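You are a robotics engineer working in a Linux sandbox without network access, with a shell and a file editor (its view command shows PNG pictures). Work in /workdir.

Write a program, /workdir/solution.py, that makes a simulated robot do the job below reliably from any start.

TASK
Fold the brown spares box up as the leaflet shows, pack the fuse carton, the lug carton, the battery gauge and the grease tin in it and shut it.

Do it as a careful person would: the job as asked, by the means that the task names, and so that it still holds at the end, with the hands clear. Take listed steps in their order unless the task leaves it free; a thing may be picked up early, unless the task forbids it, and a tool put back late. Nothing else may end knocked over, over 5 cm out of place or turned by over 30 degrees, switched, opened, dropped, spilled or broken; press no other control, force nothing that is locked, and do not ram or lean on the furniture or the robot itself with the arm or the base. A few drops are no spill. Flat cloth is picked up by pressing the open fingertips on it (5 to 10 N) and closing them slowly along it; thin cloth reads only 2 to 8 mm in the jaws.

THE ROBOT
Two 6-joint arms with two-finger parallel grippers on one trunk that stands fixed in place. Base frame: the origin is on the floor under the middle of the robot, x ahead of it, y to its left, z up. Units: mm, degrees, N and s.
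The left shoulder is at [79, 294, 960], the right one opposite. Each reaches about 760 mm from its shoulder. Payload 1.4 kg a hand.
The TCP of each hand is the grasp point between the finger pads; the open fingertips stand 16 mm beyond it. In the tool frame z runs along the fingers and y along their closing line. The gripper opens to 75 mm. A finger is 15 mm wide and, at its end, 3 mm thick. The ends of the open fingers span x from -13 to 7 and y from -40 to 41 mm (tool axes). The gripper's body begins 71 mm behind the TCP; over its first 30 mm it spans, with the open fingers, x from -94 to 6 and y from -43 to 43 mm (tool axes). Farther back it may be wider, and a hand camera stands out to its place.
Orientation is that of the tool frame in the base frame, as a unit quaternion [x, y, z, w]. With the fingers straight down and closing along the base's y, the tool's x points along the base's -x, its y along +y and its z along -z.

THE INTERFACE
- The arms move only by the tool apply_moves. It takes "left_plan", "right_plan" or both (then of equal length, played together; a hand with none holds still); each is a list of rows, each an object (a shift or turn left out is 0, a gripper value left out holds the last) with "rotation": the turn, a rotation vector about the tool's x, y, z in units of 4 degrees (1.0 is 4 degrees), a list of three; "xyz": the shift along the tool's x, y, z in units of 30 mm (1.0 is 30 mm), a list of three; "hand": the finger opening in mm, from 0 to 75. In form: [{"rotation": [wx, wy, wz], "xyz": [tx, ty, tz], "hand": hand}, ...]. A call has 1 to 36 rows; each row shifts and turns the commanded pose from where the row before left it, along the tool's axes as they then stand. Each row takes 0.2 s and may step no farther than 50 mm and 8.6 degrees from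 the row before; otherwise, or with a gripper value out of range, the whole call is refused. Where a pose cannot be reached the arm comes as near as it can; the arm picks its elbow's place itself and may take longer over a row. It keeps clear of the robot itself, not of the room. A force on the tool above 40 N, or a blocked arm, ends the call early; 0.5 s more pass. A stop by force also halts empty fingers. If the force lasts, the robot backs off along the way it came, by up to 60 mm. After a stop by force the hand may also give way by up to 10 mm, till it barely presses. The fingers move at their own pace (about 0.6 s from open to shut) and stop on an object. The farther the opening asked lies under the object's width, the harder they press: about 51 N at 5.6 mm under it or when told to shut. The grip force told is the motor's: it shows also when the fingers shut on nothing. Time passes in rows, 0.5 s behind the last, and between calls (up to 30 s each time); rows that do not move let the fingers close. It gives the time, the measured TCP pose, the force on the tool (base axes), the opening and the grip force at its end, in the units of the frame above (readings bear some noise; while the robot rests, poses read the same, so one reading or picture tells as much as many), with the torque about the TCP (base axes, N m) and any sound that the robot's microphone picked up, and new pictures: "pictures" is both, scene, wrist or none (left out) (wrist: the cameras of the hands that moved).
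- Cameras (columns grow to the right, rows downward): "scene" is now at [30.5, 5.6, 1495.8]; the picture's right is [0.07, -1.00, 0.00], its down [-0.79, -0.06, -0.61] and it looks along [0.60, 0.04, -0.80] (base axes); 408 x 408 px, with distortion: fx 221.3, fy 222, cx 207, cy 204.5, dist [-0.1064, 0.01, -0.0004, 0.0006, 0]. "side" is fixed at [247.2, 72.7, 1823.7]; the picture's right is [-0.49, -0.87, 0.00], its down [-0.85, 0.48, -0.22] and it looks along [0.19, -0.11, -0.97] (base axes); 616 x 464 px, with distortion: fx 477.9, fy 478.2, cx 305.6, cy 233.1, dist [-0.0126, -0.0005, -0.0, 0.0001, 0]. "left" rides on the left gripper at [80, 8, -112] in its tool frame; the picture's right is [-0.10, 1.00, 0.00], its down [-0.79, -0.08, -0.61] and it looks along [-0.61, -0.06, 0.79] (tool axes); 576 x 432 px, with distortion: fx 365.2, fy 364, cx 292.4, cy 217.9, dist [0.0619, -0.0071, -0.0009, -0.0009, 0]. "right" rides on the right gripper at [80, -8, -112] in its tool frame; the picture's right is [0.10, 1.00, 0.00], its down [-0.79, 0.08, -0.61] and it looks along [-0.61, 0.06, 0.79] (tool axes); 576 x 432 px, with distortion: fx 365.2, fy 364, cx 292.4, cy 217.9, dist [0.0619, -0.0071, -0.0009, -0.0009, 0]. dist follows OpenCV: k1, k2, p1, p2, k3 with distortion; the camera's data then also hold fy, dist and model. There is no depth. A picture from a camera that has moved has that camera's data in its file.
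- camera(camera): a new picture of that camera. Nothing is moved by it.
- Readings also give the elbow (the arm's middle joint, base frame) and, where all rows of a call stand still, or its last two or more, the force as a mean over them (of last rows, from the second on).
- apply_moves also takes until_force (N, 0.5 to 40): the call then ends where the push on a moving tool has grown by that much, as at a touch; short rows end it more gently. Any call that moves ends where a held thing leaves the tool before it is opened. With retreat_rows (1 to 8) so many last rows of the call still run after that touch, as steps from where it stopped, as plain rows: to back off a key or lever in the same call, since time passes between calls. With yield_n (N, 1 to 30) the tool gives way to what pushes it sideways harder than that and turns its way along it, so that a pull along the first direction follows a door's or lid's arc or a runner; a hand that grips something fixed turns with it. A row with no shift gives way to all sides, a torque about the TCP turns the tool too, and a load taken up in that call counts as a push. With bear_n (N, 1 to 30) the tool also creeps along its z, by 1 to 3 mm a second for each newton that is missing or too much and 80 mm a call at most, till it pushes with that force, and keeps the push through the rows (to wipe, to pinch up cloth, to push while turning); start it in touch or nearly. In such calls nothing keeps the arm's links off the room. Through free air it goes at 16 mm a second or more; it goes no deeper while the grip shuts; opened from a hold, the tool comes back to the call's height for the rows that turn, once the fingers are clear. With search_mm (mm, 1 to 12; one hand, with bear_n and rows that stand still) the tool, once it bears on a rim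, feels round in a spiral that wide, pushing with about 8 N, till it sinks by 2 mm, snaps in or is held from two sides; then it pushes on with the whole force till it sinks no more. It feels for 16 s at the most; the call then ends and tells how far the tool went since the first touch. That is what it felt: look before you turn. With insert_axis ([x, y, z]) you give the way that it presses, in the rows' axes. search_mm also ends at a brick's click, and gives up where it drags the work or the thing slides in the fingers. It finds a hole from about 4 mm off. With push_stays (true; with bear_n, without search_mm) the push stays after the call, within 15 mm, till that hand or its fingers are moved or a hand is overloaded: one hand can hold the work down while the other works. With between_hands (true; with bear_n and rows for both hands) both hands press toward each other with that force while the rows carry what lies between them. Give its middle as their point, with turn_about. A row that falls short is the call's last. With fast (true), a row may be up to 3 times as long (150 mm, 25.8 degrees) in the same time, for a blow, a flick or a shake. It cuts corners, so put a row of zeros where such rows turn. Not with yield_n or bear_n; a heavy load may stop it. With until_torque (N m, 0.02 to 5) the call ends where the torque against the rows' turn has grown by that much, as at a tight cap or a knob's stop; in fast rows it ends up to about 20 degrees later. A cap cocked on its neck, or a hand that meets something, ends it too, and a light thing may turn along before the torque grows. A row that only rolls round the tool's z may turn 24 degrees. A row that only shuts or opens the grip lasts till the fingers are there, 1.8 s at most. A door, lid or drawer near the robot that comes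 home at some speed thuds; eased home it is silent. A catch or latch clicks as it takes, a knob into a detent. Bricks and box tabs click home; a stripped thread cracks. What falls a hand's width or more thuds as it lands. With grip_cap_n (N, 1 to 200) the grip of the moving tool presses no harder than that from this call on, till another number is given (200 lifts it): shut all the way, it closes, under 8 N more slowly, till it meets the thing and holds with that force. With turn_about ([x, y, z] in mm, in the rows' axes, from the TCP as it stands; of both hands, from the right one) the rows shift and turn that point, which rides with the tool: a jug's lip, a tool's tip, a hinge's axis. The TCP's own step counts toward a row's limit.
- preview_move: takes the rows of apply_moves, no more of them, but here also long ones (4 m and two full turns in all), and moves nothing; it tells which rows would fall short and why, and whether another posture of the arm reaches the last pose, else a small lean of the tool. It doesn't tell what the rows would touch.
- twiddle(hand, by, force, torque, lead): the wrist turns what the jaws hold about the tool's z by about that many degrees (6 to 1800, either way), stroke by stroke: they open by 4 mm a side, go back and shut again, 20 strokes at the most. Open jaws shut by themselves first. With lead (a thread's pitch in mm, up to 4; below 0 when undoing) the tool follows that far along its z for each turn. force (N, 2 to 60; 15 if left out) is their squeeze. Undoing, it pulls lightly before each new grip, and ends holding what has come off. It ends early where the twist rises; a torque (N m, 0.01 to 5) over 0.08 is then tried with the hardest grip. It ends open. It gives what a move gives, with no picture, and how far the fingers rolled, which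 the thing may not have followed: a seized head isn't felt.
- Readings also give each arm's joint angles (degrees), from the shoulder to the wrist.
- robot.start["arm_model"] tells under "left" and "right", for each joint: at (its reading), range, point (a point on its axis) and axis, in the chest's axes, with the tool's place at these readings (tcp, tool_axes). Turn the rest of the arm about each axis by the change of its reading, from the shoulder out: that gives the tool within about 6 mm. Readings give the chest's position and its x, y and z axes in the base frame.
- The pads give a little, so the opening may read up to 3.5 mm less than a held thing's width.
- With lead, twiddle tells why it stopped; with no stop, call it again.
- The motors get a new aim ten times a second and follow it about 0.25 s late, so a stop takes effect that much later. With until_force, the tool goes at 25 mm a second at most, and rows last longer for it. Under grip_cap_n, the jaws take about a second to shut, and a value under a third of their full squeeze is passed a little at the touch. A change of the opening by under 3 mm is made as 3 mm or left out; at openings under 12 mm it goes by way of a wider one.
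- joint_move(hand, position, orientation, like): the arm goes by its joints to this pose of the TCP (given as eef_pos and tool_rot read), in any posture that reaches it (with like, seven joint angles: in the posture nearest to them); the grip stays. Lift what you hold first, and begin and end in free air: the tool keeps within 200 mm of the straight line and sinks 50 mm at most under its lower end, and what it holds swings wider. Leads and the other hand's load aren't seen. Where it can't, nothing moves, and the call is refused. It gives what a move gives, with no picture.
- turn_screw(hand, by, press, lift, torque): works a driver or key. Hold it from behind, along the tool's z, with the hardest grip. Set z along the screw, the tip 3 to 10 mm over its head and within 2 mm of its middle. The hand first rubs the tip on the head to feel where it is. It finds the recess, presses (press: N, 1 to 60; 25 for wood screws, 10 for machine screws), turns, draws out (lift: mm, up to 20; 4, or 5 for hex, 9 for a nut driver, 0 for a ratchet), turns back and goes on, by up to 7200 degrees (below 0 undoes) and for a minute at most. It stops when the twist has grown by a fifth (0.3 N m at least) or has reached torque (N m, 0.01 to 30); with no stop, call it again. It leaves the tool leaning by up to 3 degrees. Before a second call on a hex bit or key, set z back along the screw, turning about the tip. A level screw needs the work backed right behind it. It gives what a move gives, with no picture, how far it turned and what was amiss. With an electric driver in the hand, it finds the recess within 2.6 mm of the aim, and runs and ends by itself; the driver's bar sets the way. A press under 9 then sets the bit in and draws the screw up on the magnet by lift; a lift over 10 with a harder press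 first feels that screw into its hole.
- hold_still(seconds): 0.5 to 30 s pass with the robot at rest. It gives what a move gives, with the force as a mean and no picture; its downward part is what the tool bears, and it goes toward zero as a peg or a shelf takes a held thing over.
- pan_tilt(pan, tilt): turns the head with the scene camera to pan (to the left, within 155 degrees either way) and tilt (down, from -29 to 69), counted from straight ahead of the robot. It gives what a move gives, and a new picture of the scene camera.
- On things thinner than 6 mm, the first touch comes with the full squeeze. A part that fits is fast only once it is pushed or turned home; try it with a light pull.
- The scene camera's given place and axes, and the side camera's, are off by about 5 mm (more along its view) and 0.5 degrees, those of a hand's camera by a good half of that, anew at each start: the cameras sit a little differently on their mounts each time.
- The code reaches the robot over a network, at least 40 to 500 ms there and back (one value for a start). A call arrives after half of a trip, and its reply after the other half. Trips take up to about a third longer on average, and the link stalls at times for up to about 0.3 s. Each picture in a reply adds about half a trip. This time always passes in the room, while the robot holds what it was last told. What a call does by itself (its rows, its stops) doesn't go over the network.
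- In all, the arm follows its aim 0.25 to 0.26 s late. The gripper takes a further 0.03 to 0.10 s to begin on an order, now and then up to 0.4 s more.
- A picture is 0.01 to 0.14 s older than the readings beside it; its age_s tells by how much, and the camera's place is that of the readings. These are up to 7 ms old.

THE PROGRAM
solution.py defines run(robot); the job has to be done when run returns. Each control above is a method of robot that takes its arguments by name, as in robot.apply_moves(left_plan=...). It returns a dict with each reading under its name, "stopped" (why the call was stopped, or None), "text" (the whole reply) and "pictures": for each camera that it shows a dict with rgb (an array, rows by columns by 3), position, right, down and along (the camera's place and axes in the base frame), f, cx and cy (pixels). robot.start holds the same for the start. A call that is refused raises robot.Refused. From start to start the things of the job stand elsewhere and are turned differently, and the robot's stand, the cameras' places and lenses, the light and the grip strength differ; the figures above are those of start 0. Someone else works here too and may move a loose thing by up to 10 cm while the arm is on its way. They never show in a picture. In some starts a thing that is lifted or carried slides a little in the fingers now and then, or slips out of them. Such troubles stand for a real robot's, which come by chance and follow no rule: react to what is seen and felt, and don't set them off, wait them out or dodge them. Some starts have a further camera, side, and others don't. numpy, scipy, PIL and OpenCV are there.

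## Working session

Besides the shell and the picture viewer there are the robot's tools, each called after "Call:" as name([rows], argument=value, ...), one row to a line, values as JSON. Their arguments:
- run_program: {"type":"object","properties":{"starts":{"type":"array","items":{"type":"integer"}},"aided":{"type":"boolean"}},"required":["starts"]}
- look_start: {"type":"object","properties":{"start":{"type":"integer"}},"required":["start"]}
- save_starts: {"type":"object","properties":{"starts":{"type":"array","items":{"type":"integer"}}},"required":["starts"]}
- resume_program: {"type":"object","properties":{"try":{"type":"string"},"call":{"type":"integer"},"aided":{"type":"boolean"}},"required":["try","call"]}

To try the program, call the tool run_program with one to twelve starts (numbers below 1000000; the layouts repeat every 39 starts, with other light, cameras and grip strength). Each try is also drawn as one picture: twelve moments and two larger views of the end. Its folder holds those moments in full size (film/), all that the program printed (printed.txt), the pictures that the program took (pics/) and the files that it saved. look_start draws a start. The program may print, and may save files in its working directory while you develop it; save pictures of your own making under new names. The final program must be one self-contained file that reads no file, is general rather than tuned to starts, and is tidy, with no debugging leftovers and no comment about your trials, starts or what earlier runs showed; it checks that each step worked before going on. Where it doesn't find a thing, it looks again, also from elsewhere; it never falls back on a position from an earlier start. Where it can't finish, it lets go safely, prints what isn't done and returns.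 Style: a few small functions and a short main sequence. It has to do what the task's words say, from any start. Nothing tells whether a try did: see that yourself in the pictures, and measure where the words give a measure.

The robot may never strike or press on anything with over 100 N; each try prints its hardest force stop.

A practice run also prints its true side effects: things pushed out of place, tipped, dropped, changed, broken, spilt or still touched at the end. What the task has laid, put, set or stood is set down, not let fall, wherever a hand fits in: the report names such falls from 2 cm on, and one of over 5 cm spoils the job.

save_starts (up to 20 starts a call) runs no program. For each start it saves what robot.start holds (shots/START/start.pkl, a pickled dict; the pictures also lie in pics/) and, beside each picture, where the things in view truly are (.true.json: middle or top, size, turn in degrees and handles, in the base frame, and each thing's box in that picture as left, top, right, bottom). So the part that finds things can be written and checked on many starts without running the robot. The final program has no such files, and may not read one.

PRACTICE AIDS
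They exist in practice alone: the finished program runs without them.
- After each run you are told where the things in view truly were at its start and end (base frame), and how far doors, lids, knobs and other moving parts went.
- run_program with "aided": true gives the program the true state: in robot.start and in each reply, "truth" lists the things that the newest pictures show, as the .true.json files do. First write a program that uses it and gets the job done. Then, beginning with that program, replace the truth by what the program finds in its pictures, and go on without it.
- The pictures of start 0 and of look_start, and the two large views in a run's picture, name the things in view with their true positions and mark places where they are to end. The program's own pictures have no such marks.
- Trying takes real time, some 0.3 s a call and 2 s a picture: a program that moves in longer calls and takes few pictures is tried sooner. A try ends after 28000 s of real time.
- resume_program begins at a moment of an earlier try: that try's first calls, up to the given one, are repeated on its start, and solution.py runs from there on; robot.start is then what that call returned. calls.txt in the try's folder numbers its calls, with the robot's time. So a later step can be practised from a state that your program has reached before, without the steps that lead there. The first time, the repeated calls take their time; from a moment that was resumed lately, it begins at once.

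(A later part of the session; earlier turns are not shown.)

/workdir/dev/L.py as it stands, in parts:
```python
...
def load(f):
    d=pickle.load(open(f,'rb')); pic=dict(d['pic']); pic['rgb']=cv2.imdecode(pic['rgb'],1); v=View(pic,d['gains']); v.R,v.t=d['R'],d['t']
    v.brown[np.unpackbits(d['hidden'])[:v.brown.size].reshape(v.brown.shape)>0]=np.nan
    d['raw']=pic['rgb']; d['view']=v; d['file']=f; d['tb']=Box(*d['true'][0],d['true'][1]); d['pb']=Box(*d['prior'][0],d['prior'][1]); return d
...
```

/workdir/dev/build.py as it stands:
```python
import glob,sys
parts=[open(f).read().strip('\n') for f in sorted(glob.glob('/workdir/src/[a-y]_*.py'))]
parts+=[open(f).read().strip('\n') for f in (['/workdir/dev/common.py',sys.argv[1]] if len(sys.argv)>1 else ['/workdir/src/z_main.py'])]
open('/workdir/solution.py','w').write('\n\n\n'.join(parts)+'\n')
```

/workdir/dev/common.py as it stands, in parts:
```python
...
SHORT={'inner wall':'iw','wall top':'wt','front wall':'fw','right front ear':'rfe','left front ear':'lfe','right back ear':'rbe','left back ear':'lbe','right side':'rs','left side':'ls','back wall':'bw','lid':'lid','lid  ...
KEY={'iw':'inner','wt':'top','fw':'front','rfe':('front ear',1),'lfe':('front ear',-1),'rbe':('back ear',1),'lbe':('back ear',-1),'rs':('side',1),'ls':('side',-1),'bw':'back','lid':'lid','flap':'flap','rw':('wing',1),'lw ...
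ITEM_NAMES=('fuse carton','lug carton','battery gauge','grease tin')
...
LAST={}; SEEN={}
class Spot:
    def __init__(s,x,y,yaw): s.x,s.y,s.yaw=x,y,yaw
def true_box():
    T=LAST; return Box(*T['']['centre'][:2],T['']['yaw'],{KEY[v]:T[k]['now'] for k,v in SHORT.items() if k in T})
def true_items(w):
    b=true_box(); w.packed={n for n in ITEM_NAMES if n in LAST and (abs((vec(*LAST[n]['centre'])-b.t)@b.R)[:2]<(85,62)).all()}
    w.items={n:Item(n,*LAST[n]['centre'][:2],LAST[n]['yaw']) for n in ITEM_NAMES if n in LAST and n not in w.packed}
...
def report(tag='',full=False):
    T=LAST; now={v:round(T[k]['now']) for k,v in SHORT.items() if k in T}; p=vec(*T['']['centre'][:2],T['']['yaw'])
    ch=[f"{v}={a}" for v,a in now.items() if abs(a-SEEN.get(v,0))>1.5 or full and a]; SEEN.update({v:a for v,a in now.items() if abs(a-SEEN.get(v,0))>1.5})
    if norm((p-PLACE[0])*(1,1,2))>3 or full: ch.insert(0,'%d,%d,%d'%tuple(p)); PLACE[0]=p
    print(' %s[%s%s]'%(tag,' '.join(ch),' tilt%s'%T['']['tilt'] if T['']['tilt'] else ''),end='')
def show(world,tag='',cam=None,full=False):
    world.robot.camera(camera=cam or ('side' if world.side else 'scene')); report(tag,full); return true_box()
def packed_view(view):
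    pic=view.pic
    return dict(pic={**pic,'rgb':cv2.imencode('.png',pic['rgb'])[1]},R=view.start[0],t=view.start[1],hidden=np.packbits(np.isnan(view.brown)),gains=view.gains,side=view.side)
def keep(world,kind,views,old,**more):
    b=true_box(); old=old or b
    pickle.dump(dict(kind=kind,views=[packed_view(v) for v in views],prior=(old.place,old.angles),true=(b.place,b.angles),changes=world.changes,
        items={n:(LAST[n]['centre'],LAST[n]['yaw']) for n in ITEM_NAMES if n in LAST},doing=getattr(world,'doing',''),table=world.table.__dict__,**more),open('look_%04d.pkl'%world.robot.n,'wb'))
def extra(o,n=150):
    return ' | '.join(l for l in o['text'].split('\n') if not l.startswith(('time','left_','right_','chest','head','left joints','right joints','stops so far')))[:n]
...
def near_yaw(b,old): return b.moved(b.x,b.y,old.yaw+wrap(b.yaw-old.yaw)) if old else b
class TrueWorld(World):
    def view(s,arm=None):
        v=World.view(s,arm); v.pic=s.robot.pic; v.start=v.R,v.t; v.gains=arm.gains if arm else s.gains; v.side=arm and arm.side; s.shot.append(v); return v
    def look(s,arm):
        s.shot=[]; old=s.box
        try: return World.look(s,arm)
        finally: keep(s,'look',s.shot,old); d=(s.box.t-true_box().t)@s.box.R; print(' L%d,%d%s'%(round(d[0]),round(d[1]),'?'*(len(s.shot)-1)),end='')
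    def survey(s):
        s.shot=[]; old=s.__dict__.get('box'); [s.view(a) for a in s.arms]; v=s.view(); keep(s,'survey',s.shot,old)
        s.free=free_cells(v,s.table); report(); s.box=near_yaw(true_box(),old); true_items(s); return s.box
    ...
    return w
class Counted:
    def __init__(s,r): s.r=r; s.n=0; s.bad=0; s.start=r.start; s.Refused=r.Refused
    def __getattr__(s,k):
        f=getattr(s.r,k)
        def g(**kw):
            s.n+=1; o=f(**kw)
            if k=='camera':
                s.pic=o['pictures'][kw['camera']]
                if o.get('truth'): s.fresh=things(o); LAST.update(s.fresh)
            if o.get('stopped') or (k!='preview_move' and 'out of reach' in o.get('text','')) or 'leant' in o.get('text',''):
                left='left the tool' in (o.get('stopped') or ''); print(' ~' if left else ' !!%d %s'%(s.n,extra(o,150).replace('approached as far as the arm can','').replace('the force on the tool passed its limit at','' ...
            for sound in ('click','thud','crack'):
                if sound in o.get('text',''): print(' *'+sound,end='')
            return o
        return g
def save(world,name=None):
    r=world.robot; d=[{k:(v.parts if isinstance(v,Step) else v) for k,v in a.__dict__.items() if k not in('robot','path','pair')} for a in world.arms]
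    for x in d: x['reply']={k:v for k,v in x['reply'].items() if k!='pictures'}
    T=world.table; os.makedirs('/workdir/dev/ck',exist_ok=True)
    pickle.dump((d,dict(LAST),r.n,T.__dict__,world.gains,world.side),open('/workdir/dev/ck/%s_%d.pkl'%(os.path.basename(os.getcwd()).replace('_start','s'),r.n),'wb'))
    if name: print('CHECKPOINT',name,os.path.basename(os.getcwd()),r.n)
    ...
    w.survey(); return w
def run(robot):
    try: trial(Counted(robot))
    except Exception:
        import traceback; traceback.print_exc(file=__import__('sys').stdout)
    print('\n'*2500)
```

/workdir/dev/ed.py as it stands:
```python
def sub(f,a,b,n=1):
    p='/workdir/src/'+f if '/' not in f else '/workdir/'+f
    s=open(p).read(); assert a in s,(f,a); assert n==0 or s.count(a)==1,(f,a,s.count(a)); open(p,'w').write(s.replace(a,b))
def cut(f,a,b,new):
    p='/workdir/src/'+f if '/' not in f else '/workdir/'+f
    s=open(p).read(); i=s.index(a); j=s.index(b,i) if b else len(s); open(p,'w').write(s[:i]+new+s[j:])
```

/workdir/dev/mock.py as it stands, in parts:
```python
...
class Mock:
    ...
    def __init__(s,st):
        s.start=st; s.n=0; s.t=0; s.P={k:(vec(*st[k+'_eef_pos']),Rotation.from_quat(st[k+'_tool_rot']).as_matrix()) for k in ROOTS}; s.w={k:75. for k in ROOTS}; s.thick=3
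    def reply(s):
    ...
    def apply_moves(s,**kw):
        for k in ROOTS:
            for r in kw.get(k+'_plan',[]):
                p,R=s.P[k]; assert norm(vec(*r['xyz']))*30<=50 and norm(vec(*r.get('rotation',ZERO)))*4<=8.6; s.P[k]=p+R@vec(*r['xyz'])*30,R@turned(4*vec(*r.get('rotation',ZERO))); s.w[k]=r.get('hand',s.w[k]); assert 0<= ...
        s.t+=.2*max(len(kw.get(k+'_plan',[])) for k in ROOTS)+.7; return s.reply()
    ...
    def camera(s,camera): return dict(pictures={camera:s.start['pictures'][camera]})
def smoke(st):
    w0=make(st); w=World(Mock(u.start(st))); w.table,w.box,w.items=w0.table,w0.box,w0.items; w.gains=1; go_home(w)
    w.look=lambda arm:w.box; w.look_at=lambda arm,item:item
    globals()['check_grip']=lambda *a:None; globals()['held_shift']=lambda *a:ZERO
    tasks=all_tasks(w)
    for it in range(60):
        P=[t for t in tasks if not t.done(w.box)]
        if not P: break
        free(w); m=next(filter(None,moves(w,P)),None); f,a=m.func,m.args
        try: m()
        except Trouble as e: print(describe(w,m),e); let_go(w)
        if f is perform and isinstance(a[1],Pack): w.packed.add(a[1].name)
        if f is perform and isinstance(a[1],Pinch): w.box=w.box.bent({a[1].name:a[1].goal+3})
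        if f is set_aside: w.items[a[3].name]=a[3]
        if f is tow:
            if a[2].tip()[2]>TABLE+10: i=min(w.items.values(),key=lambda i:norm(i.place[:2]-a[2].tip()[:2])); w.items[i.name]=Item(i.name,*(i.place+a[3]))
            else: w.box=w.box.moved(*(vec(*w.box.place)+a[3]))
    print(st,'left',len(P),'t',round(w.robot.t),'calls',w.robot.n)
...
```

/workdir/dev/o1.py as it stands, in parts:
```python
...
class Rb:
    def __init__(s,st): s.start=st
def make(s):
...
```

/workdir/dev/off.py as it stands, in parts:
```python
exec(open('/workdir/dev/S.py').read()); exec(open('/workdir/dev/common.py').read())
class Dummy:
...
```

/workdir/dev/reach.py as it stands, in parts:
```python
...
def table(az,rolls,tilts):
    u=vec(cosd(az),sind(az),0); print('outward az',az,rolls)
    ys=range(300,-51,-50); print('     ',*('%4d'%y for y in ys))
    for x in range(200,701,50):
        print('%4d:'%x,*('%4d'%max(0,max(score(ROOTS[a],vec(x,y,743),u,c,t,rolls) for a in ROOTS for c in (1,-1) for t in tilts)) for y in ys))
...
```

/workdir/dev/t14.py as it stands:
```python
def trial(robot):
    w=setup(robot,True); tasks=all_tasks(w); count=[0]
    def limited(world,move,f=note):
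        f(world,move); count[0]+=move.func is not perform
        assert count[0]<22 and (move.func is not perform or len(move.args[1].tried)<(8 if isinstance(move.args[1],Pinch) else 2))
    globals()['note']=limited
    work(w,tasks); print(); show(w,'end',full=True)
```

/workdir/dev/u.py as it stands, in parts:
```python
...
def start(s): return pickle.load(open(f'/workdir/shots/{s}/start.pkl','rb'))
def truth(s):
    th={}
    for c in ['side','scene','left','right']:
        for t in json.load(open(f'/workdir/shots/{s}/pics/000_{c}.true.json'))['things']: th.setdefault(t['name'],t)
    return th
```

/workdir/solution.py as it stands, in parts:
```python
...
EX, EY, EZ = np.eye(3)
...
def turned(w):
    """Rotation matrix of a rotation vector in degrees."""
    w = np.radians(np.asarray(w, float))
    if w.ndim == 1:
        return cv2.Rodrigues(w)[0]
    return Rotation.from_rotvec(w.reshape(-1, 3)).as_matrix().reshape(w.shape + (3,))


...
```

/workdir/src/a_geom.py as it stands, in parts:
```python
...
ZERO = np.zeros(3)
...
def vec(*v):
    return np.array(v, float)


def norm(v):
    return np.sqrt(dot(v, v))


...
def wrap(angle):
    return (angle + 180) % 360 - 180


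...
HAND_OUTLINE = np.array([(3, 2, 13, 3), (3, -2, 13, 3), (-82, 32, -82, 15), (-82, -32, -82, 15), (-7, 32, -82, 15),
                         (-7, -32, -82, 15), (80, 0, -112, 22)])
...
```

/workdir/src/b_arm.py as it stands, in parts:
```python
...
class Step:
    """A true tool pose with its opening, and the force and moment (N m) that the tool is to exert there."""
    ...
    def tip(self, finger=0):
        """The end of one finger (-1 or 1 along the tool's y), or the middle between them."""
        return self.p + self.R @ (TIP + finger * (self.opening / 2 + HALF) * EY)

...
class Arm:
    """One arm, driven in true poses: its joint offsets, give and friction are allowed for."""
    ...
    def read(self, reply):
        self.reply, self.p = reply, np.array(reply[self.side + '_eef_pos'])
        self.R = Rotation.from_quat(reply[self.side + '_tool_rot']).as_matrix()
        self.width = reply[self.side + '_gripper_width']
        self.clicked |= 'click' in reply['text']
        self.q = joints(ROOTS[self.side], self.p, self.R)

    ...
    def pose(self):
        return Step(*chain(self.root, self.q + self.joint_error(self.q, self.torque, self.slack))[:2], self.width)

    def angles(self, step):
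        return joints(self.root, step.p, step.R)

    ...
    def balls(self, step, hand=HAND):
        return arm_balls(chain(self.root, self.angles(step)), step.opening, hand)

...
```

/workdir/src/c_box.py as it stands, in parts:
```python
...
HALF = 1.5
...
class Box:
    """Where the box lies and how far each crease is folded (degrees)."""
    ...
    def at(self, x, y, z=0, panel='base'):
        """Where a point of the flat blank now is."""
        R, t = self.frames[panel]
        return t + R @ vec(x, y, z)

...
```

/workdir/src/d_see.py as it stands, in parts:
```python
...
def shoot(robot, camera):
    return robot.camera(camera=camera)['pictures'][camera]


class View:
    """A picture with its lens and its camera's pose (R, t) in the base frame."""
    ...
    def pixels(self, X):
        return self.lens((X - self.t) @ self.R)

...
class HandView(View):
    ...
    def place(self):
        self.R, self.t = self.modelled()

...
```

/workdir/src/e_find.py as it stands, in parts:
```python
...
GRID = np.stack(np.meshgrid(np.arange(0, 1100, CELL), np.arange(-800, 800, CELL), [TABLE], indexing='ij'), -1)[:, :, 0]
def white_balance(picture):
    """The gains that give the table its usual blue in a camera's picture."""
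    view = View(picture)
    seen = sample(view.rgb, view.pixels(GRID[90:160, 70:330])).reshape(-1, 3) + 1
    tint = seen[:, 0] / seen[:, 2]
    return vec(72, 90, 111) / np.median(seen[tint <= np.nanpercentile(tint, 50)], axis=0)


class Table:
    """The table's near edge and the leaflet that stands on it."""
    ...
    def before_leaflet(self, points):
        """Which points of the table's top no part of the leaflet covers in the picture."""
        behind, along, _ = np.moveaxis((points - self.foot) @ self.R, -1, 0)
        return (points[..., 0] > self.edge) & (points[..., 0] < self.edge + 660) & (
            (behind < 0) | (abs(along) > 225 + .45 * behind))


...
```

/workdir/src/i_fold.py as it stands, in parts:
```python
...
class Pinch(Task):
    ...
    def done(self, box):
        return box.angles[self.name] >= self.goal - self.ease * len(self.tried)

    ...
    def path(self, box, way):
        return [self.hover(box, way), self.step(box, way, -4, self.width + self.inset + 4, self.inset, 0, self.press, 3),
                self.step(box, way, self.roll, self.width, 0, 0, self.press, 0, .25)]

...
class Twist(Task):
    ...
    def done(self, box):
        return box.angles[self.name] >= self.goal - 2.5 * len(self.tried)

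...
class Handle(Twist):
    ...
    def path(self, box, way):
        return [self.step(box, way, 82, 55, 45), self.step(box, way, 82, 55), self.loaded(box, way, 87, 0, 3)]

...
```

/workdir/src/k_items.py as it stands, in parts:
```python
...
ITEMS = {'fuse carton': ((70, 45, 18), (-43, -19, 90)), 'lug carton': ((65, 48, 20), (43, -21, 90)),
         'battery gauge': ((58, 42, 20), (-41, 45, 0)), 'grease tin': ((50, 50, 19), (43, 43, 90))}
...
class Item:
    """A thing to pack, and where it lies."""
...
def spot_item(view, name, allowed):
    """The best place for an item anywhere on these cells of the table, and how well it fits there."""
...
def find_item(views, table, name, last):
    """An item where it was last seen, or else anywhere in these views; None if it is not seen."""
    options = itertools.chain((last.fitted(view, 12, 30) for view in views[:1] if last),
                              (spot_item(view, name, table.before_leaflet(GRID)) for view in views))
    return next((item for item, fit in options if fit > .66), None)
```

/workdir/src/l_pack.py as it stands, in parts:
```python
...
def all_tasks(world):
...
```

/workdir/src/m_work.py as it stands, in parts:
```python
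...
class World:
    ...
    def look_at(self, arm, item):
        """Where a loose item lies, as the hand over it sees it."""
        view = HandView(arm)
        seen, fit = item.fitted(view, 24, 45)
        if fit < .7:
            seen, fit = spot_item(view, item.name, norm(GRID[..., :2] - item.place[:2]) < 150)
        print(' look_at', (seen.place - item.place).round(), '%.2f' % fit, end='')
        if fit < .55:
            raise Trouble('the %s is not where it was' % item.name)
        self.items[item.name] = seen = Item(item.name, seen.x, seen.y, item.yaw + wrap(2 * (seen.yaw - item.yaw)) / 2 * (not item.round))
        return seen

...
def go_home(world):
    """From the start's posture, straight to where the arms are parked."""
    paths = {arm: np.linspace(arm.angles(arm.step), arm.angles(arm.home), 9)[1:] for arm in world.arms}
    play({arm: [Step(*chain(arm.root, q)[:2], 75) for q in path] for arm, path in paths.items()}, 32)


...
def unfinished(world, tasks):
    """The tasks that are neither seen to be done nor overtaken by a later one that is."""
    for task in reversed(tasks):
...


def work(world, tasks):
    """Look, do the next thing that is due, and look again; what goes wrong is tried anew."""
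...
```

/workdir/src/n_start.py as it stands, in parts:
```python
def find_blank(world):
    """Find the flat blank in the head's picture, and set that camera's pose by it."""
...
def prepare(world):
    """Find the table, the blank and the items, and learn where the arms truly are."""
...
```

```bash
cd /workdir/dev && cp common.py ../old/common_ctx12.py && cat L.py && cat p && python3 - <<'EOF'
exec(open('ed.py').read())
f='dev/common.py'
cut(f,"def keep(","def extra(",'''def keep(world,kind,views,old,before,**more):
    b=true_box()
    pickle.dump(dict(kind=kind,views=[packed_view(v) for v in views],prior=(old.place,old.angles),true=(b.place,b.angles),before=before,found=(world.box.place,world.box.angles),
        items={n:(LAST[n]['centre'],LAST[n]['yaw']) for n in ITEM_NAMES if n in LAST},doing=getattr(world,'doing',''),table=world.table.__dict__,**more),open('look_%04d.pkl'%world.robot.n,'wb'))
''')
cut(f,"class TrueWorld","class Counted",'''def probe(world,arm,box,rear):
    robot=world.robot
    for cam in ('side' if world.side else 'scene',arm.side): robot.camera(camera=cam)
    T=LAST; b=true_box(); s=arm.pose(); print('\\n  %d'%robot.n,' '.join('%s=%.0f'%(SHORT[k],T[k]['now']) for k in ('back wall','lid','lid flap','front wall','right lid wing','left lid wing')),'box',((b.t-box.t)@box.R)[:2].round(),'%.0f'%wrap(b.yaw-box.yaw),
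        'front',((s.tip(-rear)-b.t)@b.R)[1:].round(),'rear',((s.tip(rear)-b.t)@b.R)[1:].round(),'w%.0f'%arm.width,'edge',((b.at(0,307,HALF,'flap')-b.t)@b.R)[1:].round(),end='')
RealWorld=World
class World(RealWorld):
    shot=[]
    def __init__(s,robot):
        RealWorld.__init__(s,robot); s.side='side' in robot.start['pictures']; s.auto=True
    def view(s,arm=None):
        v=RealWorld.view(s,arm); v.pic=s.robot.pic; v.start=v.R,v.t; v.gains=arm.gains if arm else s.gains; v.side=arm and arm.side; s.shot=s.shot[-11:]+[v]; return v
    def look(s,arm):
        s.shot=[]; old=s.box
        try: return RealWorld.look(s,arm)
        finally: keep(s,'look',s.shot,old,s.before); d=(s.box.t-true_box().t)@s.box.R; print(' L%d,%d%s'%(round(d[0]),round(d[1]),'?'*(len(s.shot)-1)),end='')
    def survey(s):
        s.shot=[]; old,before=s.box,s.before
        try: RealWorld.survey(s)
        finally:
            keep(s,'survey',s.shot,old,before); report(); t=true_box(); b=s.box; d=(b.t-t.t)@b.R; dy=wrap(b.yaw-t.yaw)
            off=['%s=%.0f'%(v,b.angles[k]) for v,k in KEY.items() if abs(b.angles[k]-t.angles[k])>5 or k in before and v not in('iw',) and len(before)==1 and abs(b.angles[k]-t.angles[k])>3]
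            if norm(d[:2])>4 or abs(dy)>1.5: off.insert(0,'e%.0f,%.0f,%.0f'%(d[0],d[1],dy))
            for n,i in s.items.items():
                if n in LAST and norm(i.place[:2]-LAST[n]['centre'][:2])>10: off.append('%s off %.0f'%(n[:3],norm(i.place[:2]-LAST[n]['centre'][:2])))
            if len(s.shot)>3: off.append('views%d'%len(s.shot))
            if off: print(' {%s}'%' '.join(off),end='')
_calibrate=calibrate
def calibrate(world,arm):
    m=_calibrate(world,arm); print(' cal %s %.2f'%(arm.side[0],m),end=''); return m
''')
cut(f,"def save(","def run(",'''def save(world):
    r=world.robot; d=[{k:(v.parts if isinstance(v,Step) else v) for k,v in a.__dict__.items() if k not in('robot','path','pair')} for a in world.arms]
    for x in d: x['reply']={k:v for k,v in x['reply'].items() if k!='pictures'}
    os.makedirs('/workdir/dev/ck',exist_ok=True); b=world.box
    W=dict(gains=world.gains,side=world.side,head=world.head,packed=world.packed,heading=world.heading)
    pickle.dump((d,dict(LAST),r.n,world.table.__dict__,W,(b.place,b.angles),{n:i.place for n,i in world.items.items()},[t.tried for t in TASKS]),open('/workdir/dev/ck/%s_%d.pkl'%(os.path.basename(os.getcwd()).replace('_start','s'),r.n),'wb'))
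TASKS=[]
def restore(robot,name):
    d,last,n,T,W,box,items,tried=pickle.load(open('/workdir/dev/ck/%s.pkl'%name,'rb')); LAST.update(last); robot.n=n
    w=World.__new__(World); w.robot=robot; w.arms=[]; w.before={}; w.rng=np.random.default_rng(n); w.auto=True; w.table=Table.__new__(Table); w.table.__dict__.update(T); w.__dict__.update(W)
    w.box=Box(*box[0],box[1]); w.items={n:Item(n,*p) for n,p in items.items()}
    for x in d:
        a=Arm.__new__(Arm); a.__dict__.update(x); a.robot=robot; a.step=Step(*x['step']); a.home=Step(*x['home']); a.parked=a.balls(a.home,HAND_OUTLINE)[2:]; w.arms.append(a); a.pair=w.arms
    TASKS[:]=all_tasks(w)
    for t,k in zip(TASKS,tried): t.tried=k
    return w
def begin(robot):
    w=World(robot); TASKS[:]=all_tasks(w); go_home(w); prepare(w); return w
''')
open('t14.py','w').write('''def trial(robot):
    w=begin(robot); count=[0]
    def limited(world,move,f=note):
        f(world,move); count[0]+=move.func is not perform
        assert count[0]<26 and (move.func is not perform or len(move.args[1].tried)<(8 if isinstance(move.args[1],Pinch) else 2))
    globals()['note']=limited
    work(w,TASKS); print(); show(w,'end',full=True)
''')
sub('dev/o1.py',"P=[t for t in tasks if not t.done(w.box)]","P=unfinished(w,tasks)")
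sub('dev/o1.py',"def __init__(s,st): s.start=st","def __init__(s,st): s.start={**st,'text':''}")
sub('dev/mock.py',"P=[t for t in tasks if not t.done(w.box)]","P=unfinished(w,tasks)")
sub('dev/mock.py',"s.start=st; s.n=0","s.start={**st,'text':''}; s.n=0")
sub('dev/mock.py',"assert norm(vec(*r['xyz']))*30<=50 and norm(vec(*r.get('rotation',ZERO)))*4<=8.6","k3=1+2*kw['fast']; assert norm(vec(*r['xyz']))*30<=50*k3 and norm(vec(*r.get('rotation',ZERO)))*4<=8.6*k3")
sub('dev/mock.py',"globals()['held_shift']","globals()['probe']=lambda *a:None; globals()['held_shift']")
EOF
python3 -c "
import pickle; d=pickle.load(open('/workdir/shots/0/start.pkl','rb')); print(d.keys())"
(OMP_NUM_THREADS=1 timeout 550 python3 o1.py 0 1 2 3 4 5 6 > /tmp/o1a.txt 2>&1 &
OMP_NUM_THREADS=1 timeout 550 python3 mock.py 2 9 > /tmp/mock.txt 2>&1; wait); cat /tmp/o1a.txt; tail -20 /tmp/mock.txt
```

```text
exec(open('/workdir/dev/S.py').read()); import glob,time
def load(f):
    d=pickle.load(open(f,'rb')); pic=dict(d['pic']); pic['rgb']=cv2.imdecode(pic['rgb'],1); v=View(pic,d['gains']); v.R,v.t=d['R'],d['t']
    v.brown[np.unpackbits(d['hidden'])[:v.brown.size].reshape(v.brown.shape)>0]=np.nan
    d['raw']=pic['rgb']; d['view']=v; d['file']=f; d['tb']=Box(*d['true'][0],d['true'][1]); d['pb']=Box(*d['prior'][0],d['prior'][1]); return d
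def files(pat): return sorted(glob.glob('/workdir/runs/%s/look_*.pkl'%pat))
def draw(img,v,box,col,k=1):
    for n in PANELS:
        o=box.outline(n); P=np.concatenate([np.linspace(a,b,12) for a,b in zip(o,np.roll(o,-1,0))]); ok=(P-v.t)@v.R[:,2]>20; uv=v.pixels(P)*k
        for i in range(len(P)-1):
            if ok[i] and ok[i+1]: cv2.line(img,tuple((uv[i]*16).astype(int).tolist()),tuple((uv[i+1]*16).astype(int).tolist()),col,1,cv2.LINE_AA,4)
def sheet(ims,cols,name='/tmp/m.png'):
    h,w=max(i.shape[0] for i in ims),max(i.shape[1] for i in ims); ims=[np.pad(i,((0,h-i.shape[0]),(0,w-i.shape[1]),(0,0))) for i in ims]
    ims+=[0*ims[0]]*(-len(ims)%cols); cv2.imwrite(name,np.vstack([np.hstack(ims[i:i+cols]) for i in range(0,len(ims),cols)])[...,::-1])
def marks(d,v,g,reach=3,k=1):
    img=np.clip(d['raw']*d['gains']*1.3,0,255).astype(np.uint8); img=cv2.resize(img,None,fx=k,fy=k,interpolation=cv2.INTER_CUBIC); e=Edges(v,g,reach); P=g.edges()[0]; c,o=g.contours(v.t,v.table_edge)
    for m,col in ((c,(255,0,0)),(o,(255,0,255))):
        for u_,w_ in v.pixels(P[m&((P-v.t)@v.R[:,2]>30)]): cv2.circle(img,(int((u_+.5)*k),int((w_+.5)*k)),1,col,-1)
    for (u_,w_),wt in zip(e.seen,e.weight): cv2.circle(img,(int((u_+.5)*k),int((w_+.5)*k)),1,(0,255,0) if wt==1 else (0,255,255),-1)
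    return img
#!/bin/bash
grep -v '^$' $(ls -d /workdir/runs/*${2} | tail -1)/printed.txt | sed 's/np.float64//g; s/array//g; s/np.int64//g; s/  */ /g' | cut -c1-${1:-200}
dict_keys(['stopped', 'text', 'time', 'left_eef_pos', 'left_tool_rot', 'left_force', 'left_ft_torque', 'left_gripper_width', 'left_gripper_force', 'left_joint angles', 'left_elbow', 'right_eef_pos', 'right_tool_rot', 'right_force', 'right_ft_torque', 'right_gripper_width', 'right_gripper_force', 'right_joint angles', 'right_elbow', 'chest position', 'chest axes', 'head pan, tilt', 'pictures', 'arm_model'])
0 e274 33s nd6 TPW.PWE.ee.ETRPW..PPWLUKKKKS
1 e198 46s nd7 P(gre 352,-544).W.P(fus 352,544).WE.eEeTRPPPW.WL.UKKKK.S
2 e266 41s nd6 (lug 352,544)TPW.PWE.e.ETRPW..EPPWLUKKKKS
3 e198 50s nd8 TPPW(bat 352,-544)(gre 448,-544)..WEe.eTRPPPW.E.WL.UKKKK.S
4 e314 33s nd6 (bat 384,-544)(gre 480,-544)TPW.PWE.E.EeTRPPW.PWLUK.KKKS
5 e230 47s nd5 PW..PWe.EETRPW.e.PPWLUKKKKS
6 e194 102s nd7 PW.PWE.(fus 352,544)(gre 352,-544).EE.eTRPPPW.WL..UKKK(bat 352,-544)KS
 w3>3 d-5>20 w3>3 d-5>20 w3>3 d-5>18 w3>3 d-5>20 w3>3 d-5>20 w3>3 d-5>18 packed [-29.  10. -24.] 0.02 packed [21. 29. 14.] -0.12 packed [ 9. -4.  7.] 0.30 packed [3. 9. 0.] 0.072 left 0 t 1278 calls 373
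 w3>3 d-5>20 w3>3 d-5>20 w3>3 d-5>20 w3>3 d-5>20 w3>3 d-1>20 w3>3 d-5>20 packed [-35. -19.  -1.] 0.12 packed [ 33.  19. -11.] 0.25 packed [ 19. -28. -12.] 0.05 packed [-34. -20.   0.] 0.309 left 0 t 1220 calls 347
```

```bash
cd /workdir/dev && cat > v13.py <<'EOF'
src=open('mock.py').read().split("def smoke")[0]; exec(src)
for s in map(int,sys.argv[1:]):
    w=RealWorld(Mock(u.start(s))); t0=time.time()
    picture = shoot(w.robot, 'scene'); w.gains = white_balance(picture); w.table = Table(View(picture, w.gains))
    tr=u.truth(s); tb=tr['brown spares box']
    try:
        find_blank(w); b=w.box; msg='e %.0f %.0f %.1f  %d/%d'%(b.x-tb['centre'][0],b.y-tb['centre'][1],wrap(b.yaw-tb['yaw']),b.wrong,b.support)
    except Trouble as e: b=w.box; msg='FAIL %d/%d e %.0f %.0f %.1f'%(b.wrong,b.support,b.x-tb['centre'][0],b.y-tb['centre'][1],wrap(b.yaw-tb['yaw']))
    v=w.view(); its=[]
    for n in ITEMS:
        i=find_item([v],w.table,n,None)
        its.append('-' if not i else '%.0f'%norm(i.place[:2]-tr[n]['centre'][:2]) if n in tr else '?')
    print(s,msg,its,'%.1fs'%(time.time()-t0),flush=True)
EOF
(OMP_NUM_THREADS=1 python3 v13.py $(seq 0 19) > /tmp/a.txt 2>&1 & OMP_NUM_THREADS=1 python3 v13.py $(seq 20 38) > /tmp/b.txt 2>&1; wait); cat /tmp/a.txt /tmp/b.txt
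```

```text
0 e -6 -3 0.1  42/268 ['5', '-', '7', '9'] 1.3s
1 e 2 13 -0.3  35/142 ['16', '12', '17', '-'] 1.3s
2 e -5 -2 -0.0  38/211 ['-', '5', '625', '-'] 1.3s
3 e 2 8 0.3  0/179 ['-', '5', '8', '7'] 1.3s
4 e -11 11 -0.8  43/213 ['-', '14', '17', '-'] 1.3s
5 e -2 1 0.1  46/166 ['1', '-', '-', '3'] 1.3s
6 e -4 3 0.4  21/180 ['5', '6', '2', '2'] 1.4s
7 e -3 3 0.5  44/289 ['3', '3', '4', '5'] 1.3s
8 e 2 2 0.1  54/259 ['10', '-', '2', '1'] 1.3s
9 e -3 6 0.2  31/171 ['-', '10', '8', '5'] 1.3s
10 e 5 5 1.1  36/136 ['10', '-', '9', '-'] 1.2s
11 e 2 4 0.4  30/174 ['-', '5', '-', '-'] 1.2s
12 e -1 7 0.2  41/290 ['11', '15', '10', '9'] 1.2s
13 e 8 6 -0.1  39/170 ['9', '-', '-', '8'] 1.2s
14 e -8 3 -0.5  47/238 ['-', '6', '11', '7'] 1.4s
15 e 0 4 -0.4  23/228 ['-', '-', '5', '3'] 1.3s
16 e 13 11 0.7  47/133 ['-', '13', '-', '19'] 1.3s
17 e -5 -7 -0.3  45/259 ['-', '-', '10', '12'] 1.3s
18 e 2 1 0.3  41/217 ['2', '-', '-', '5'] 1.4s
19 e -7 -11 -0.0  42/225 ['13', '11', '11', '-'] 1.3s
20 e -4 2 -0.0  4/212 ['-', '-', '6', '4'] 1.4s
21 e -1 5 -0.7  43/186 ['-', '-', '7', '7'] 1.4s
22 e -1 7 0.6  40/166 ['6', '-', '6', '-'] 1.4s
23 e 4 3 0.1  49/225 ['5', '-', '7', '3'] 1.3s
24 e -8 14 0.8  6/138 ['-', '-', '-', '-'] 1.4s
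25 FAIL 18/118 e 5 -1 -1.6 ['-', '-', '1', '-'] 1.9s
26 e -2 5 0.2  51/273 ['-', '-', '8', '6'] 1.4s
27 e -1 0 -0.1  45/200 ['1', '0', '2', '-'] 1.3s
28 e -1 -2 -0.3  36/160 ['3', '-', '3', '5'] 1.4s
29 e -7 -2 0.2  43/218 ['7', '-', '7', '6'] 1.4s
30 e -4 12 0.6  45/185 ['-', '-', '14', '-'] 1.3s
31 FAIL 69/97 e 1 4 179.1 ['5', '-', '3', '-'] 1.8s
32 e 0 -3 -0.1  44/136 ['-', '1', '-', '1'] 1.3s
33 e 1 -2 -0.6  2/185 ['4', '-', '2', '2'] 1.3s
34 e 6 2 -0.1  48/283 ['10', '9', '6', '-'] 1.3s
35 e -8 1 -0.5  45/286 ['8', '6', '12', '11'] 1.3s
36 e -9 -0 0.1  46/198 ['7', '7', '10', '10'] 1.3s
37 e 9 4 0.2  43/176 ['-', '11', '12', '13'] 1.4s
38 e -4 4 0.5  43/210 ['8', '-', '-', '-'] 1.4s
```

```bash
cd /workdir/dev && cat > /tmp/x.py <<'EOF'
src=open('mock.py').read().split("def smoke")[0]; exec(src)
ims=[]
for s in (2,31,25):
    w=RealWorld(Mock(u.start(s)))
    picture = shoot(w.robot, 'scene'); w.gains = white_balance(picture); w.table = Table(View(picture, w.gains))
    v=w.view(); img=np.clip(picture['rgb']*w.gains*1.3,0,255).astype(np.uint8); img[np.isnan(v.brown)]//=2
    i,f=spot_item(v,'battery gauge',w.table.before_leaflet(GRID)); print(i.place,f)
    cv2.circle(img,tuple(v.pixels(vec(i.x,i.y,750)).astype(int).tolist()),15,(255,0,0),1); ims.append(img)
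cv2.imwrite('/tmp/m.png',np.hstack(ims)[...,::-1])
EOF
OMP_NUM_THREADS=1 python3 /tmp/x.py
```

```text
Traceback (most recent call last):
  File "/tmp/x.py", line 1, in <module>
    src=open('mock.py').read().split("def smoke")[0]; exec(src)
                                                      ~~~~^^^^^
  File "<string>", line 3, in <module>
  File "<string>", line 2, in <module>
ModuleNotFoundError: No module named 'u'
```

View /tmp/m.png

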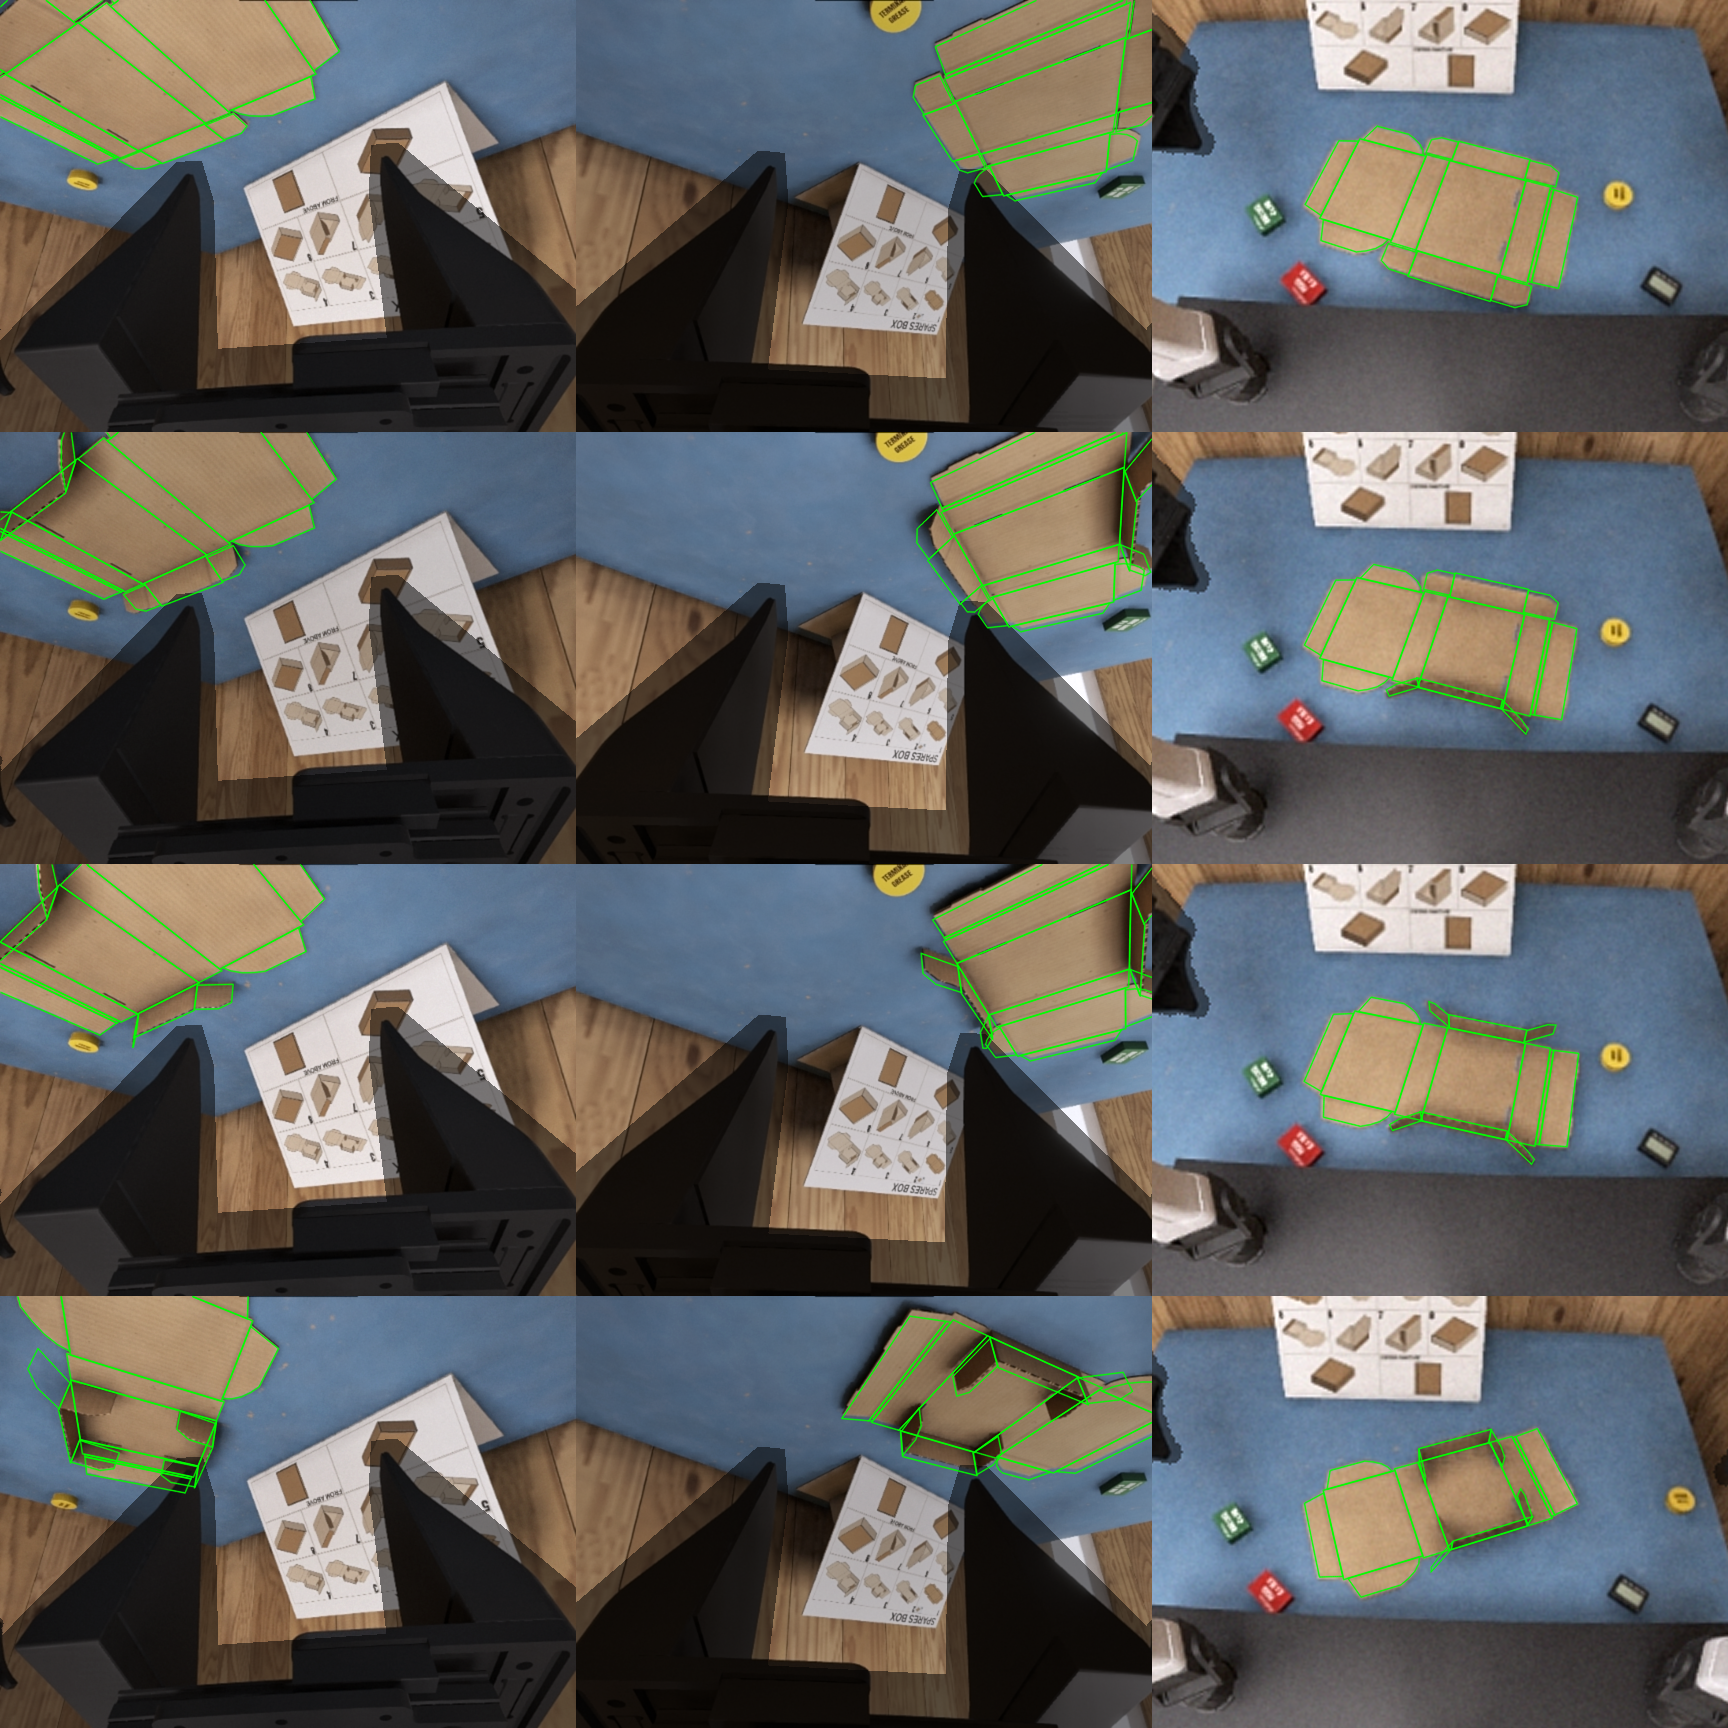

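```bash
cd /workdir/dev && PYTHONPATH=. OMP_NUM_THREADS=1 python3 /tmp/x.py
```

```text
Traceback (most recent call last):
  File "/tmp/x.py", line 1, in <module>
    src=open('mock.py').read().split("def smoke")[0]; exec(src)
                                                      ~~~~^^^^^
  File "<string>", line 3, in <module>
  File "<string>", line 2, in <module>
  File "<string>", line 2, in <module>
  File "/workdir/src/a_geom.py", line 6, in <module>
    import cv2
ModuleNotFoundError: No module named 'cv2'
```

View /tmp/m.png

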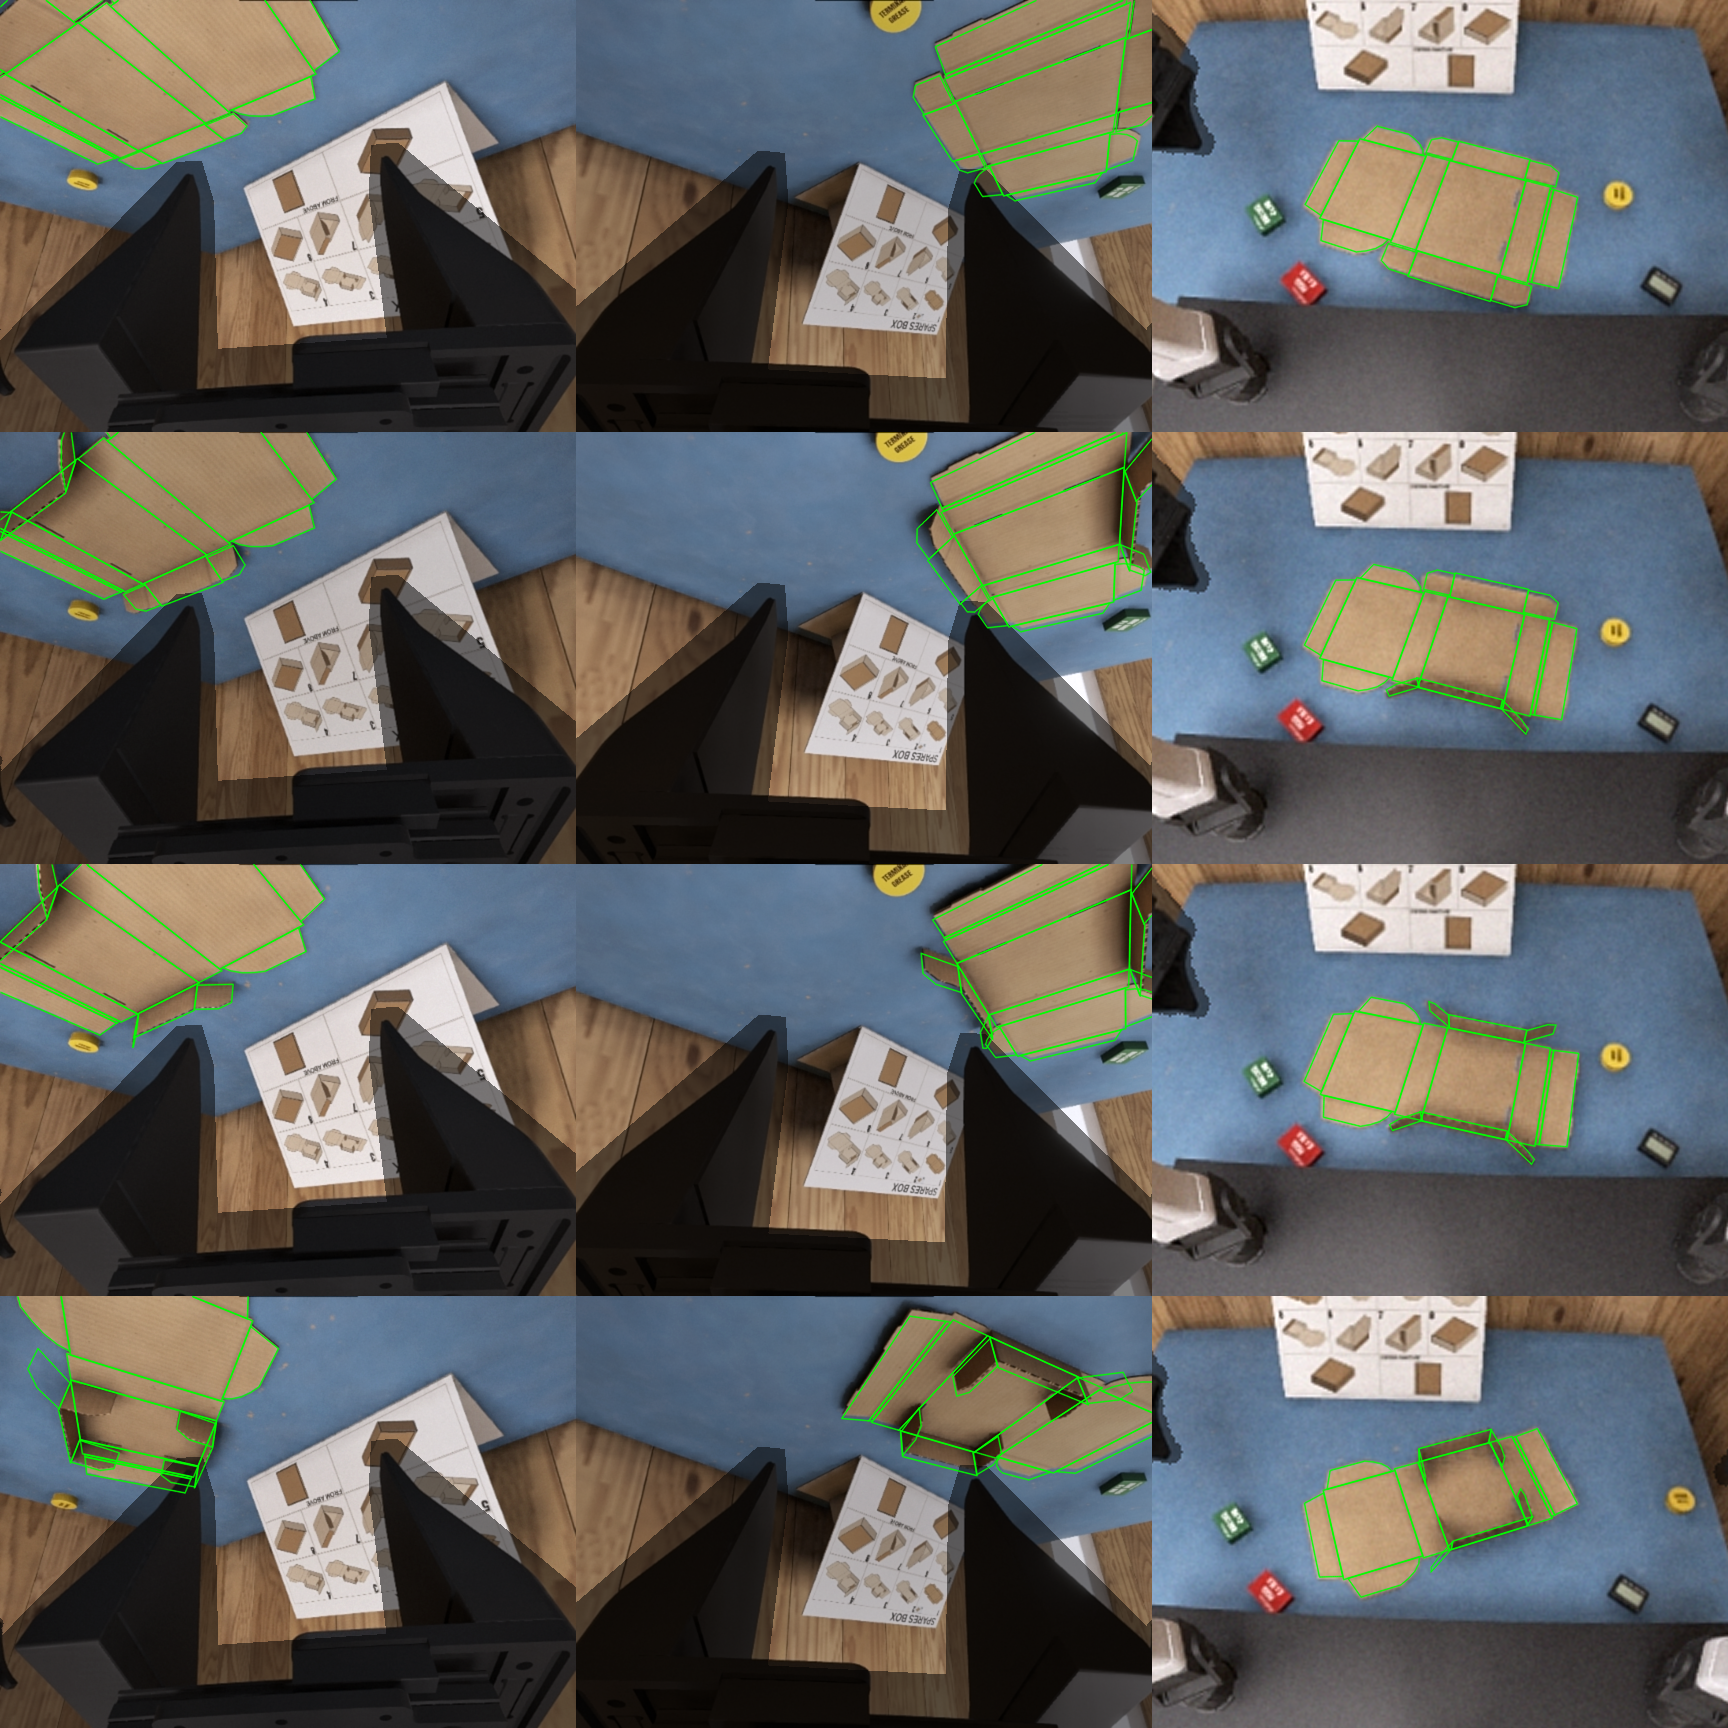

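```bash
cd /workdir/dev && cp /tmp/x.py x.py && OMP_NUM_THREADS=1 python3 x.py
```

```text
[391.4 349.8  68.1] 0.6658505303267803
[ 369.  -268.8   75.9] 0.7565884040461648
[ 427.  -261.2  -72.9] 0.9514884692099357
```

```bash
cd /workdir/dev && python3 - <<'EOF'
exec(open('ed.py').read())
f='dev/common.py'
sub(f,"T=LAST; return Box(*T['']['centre'][:2],T['']['yaw'],","T=LAST; return Box(*mine(T['']),")
sub(f,"class Spot:\n    def __init__(s,x,y,yaw): s.x,s.y,s.yaw=x,y,yaw\n","""def mine(t):
    a,b=LAST.get('frame',(ZERO,ZERO)); d=wrap(b[2]-a[2]); return b+turned(d*EZ)@vec(*(t['centre'][:2]-a[:2]),0)+EZ*(t['yaw']+d-b[2])
""")
cut(f,"def true_items","PLACE=","")
sub(f,"if n in LAST and norm(i.place[:2]-LAST[n]['centre'][:2])>10: off.append('%s off %.0f'%(n[:3],norm(i.place[:2]-LAST[n]['centre'][:2])))","if n in LAST and norm((i.place-mine(LAST[n]))[:2])>14: off.append('%s off %.0f'%(n[:3],norm((i.place-mine(LAST[n]))[:2])))")
sub(f,"items={n:(LAST[n]['centre'],LAST[n]['yaw']) for","items={n:mine(LAST[n]) for")
sub(f,"prepare(w); return w","prepare(w); t=vec(*true_box().place); LAST['frame']=t,vec(*w.box.place); print(' frame',(w.box.place-t).round(1),'edge',w.table.edge,end=''); return w")
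sub('m_work.py',"""        if fit < .55:
            raise""","""        if fit < .55:
            del self.items[item.name]
            raise""")
EOF
cd .. && python3 dev/build.py dev/t14.py && python3 -c "import ast;ast.parse(open('solution.py').read())"
```

```text
(no output)
```

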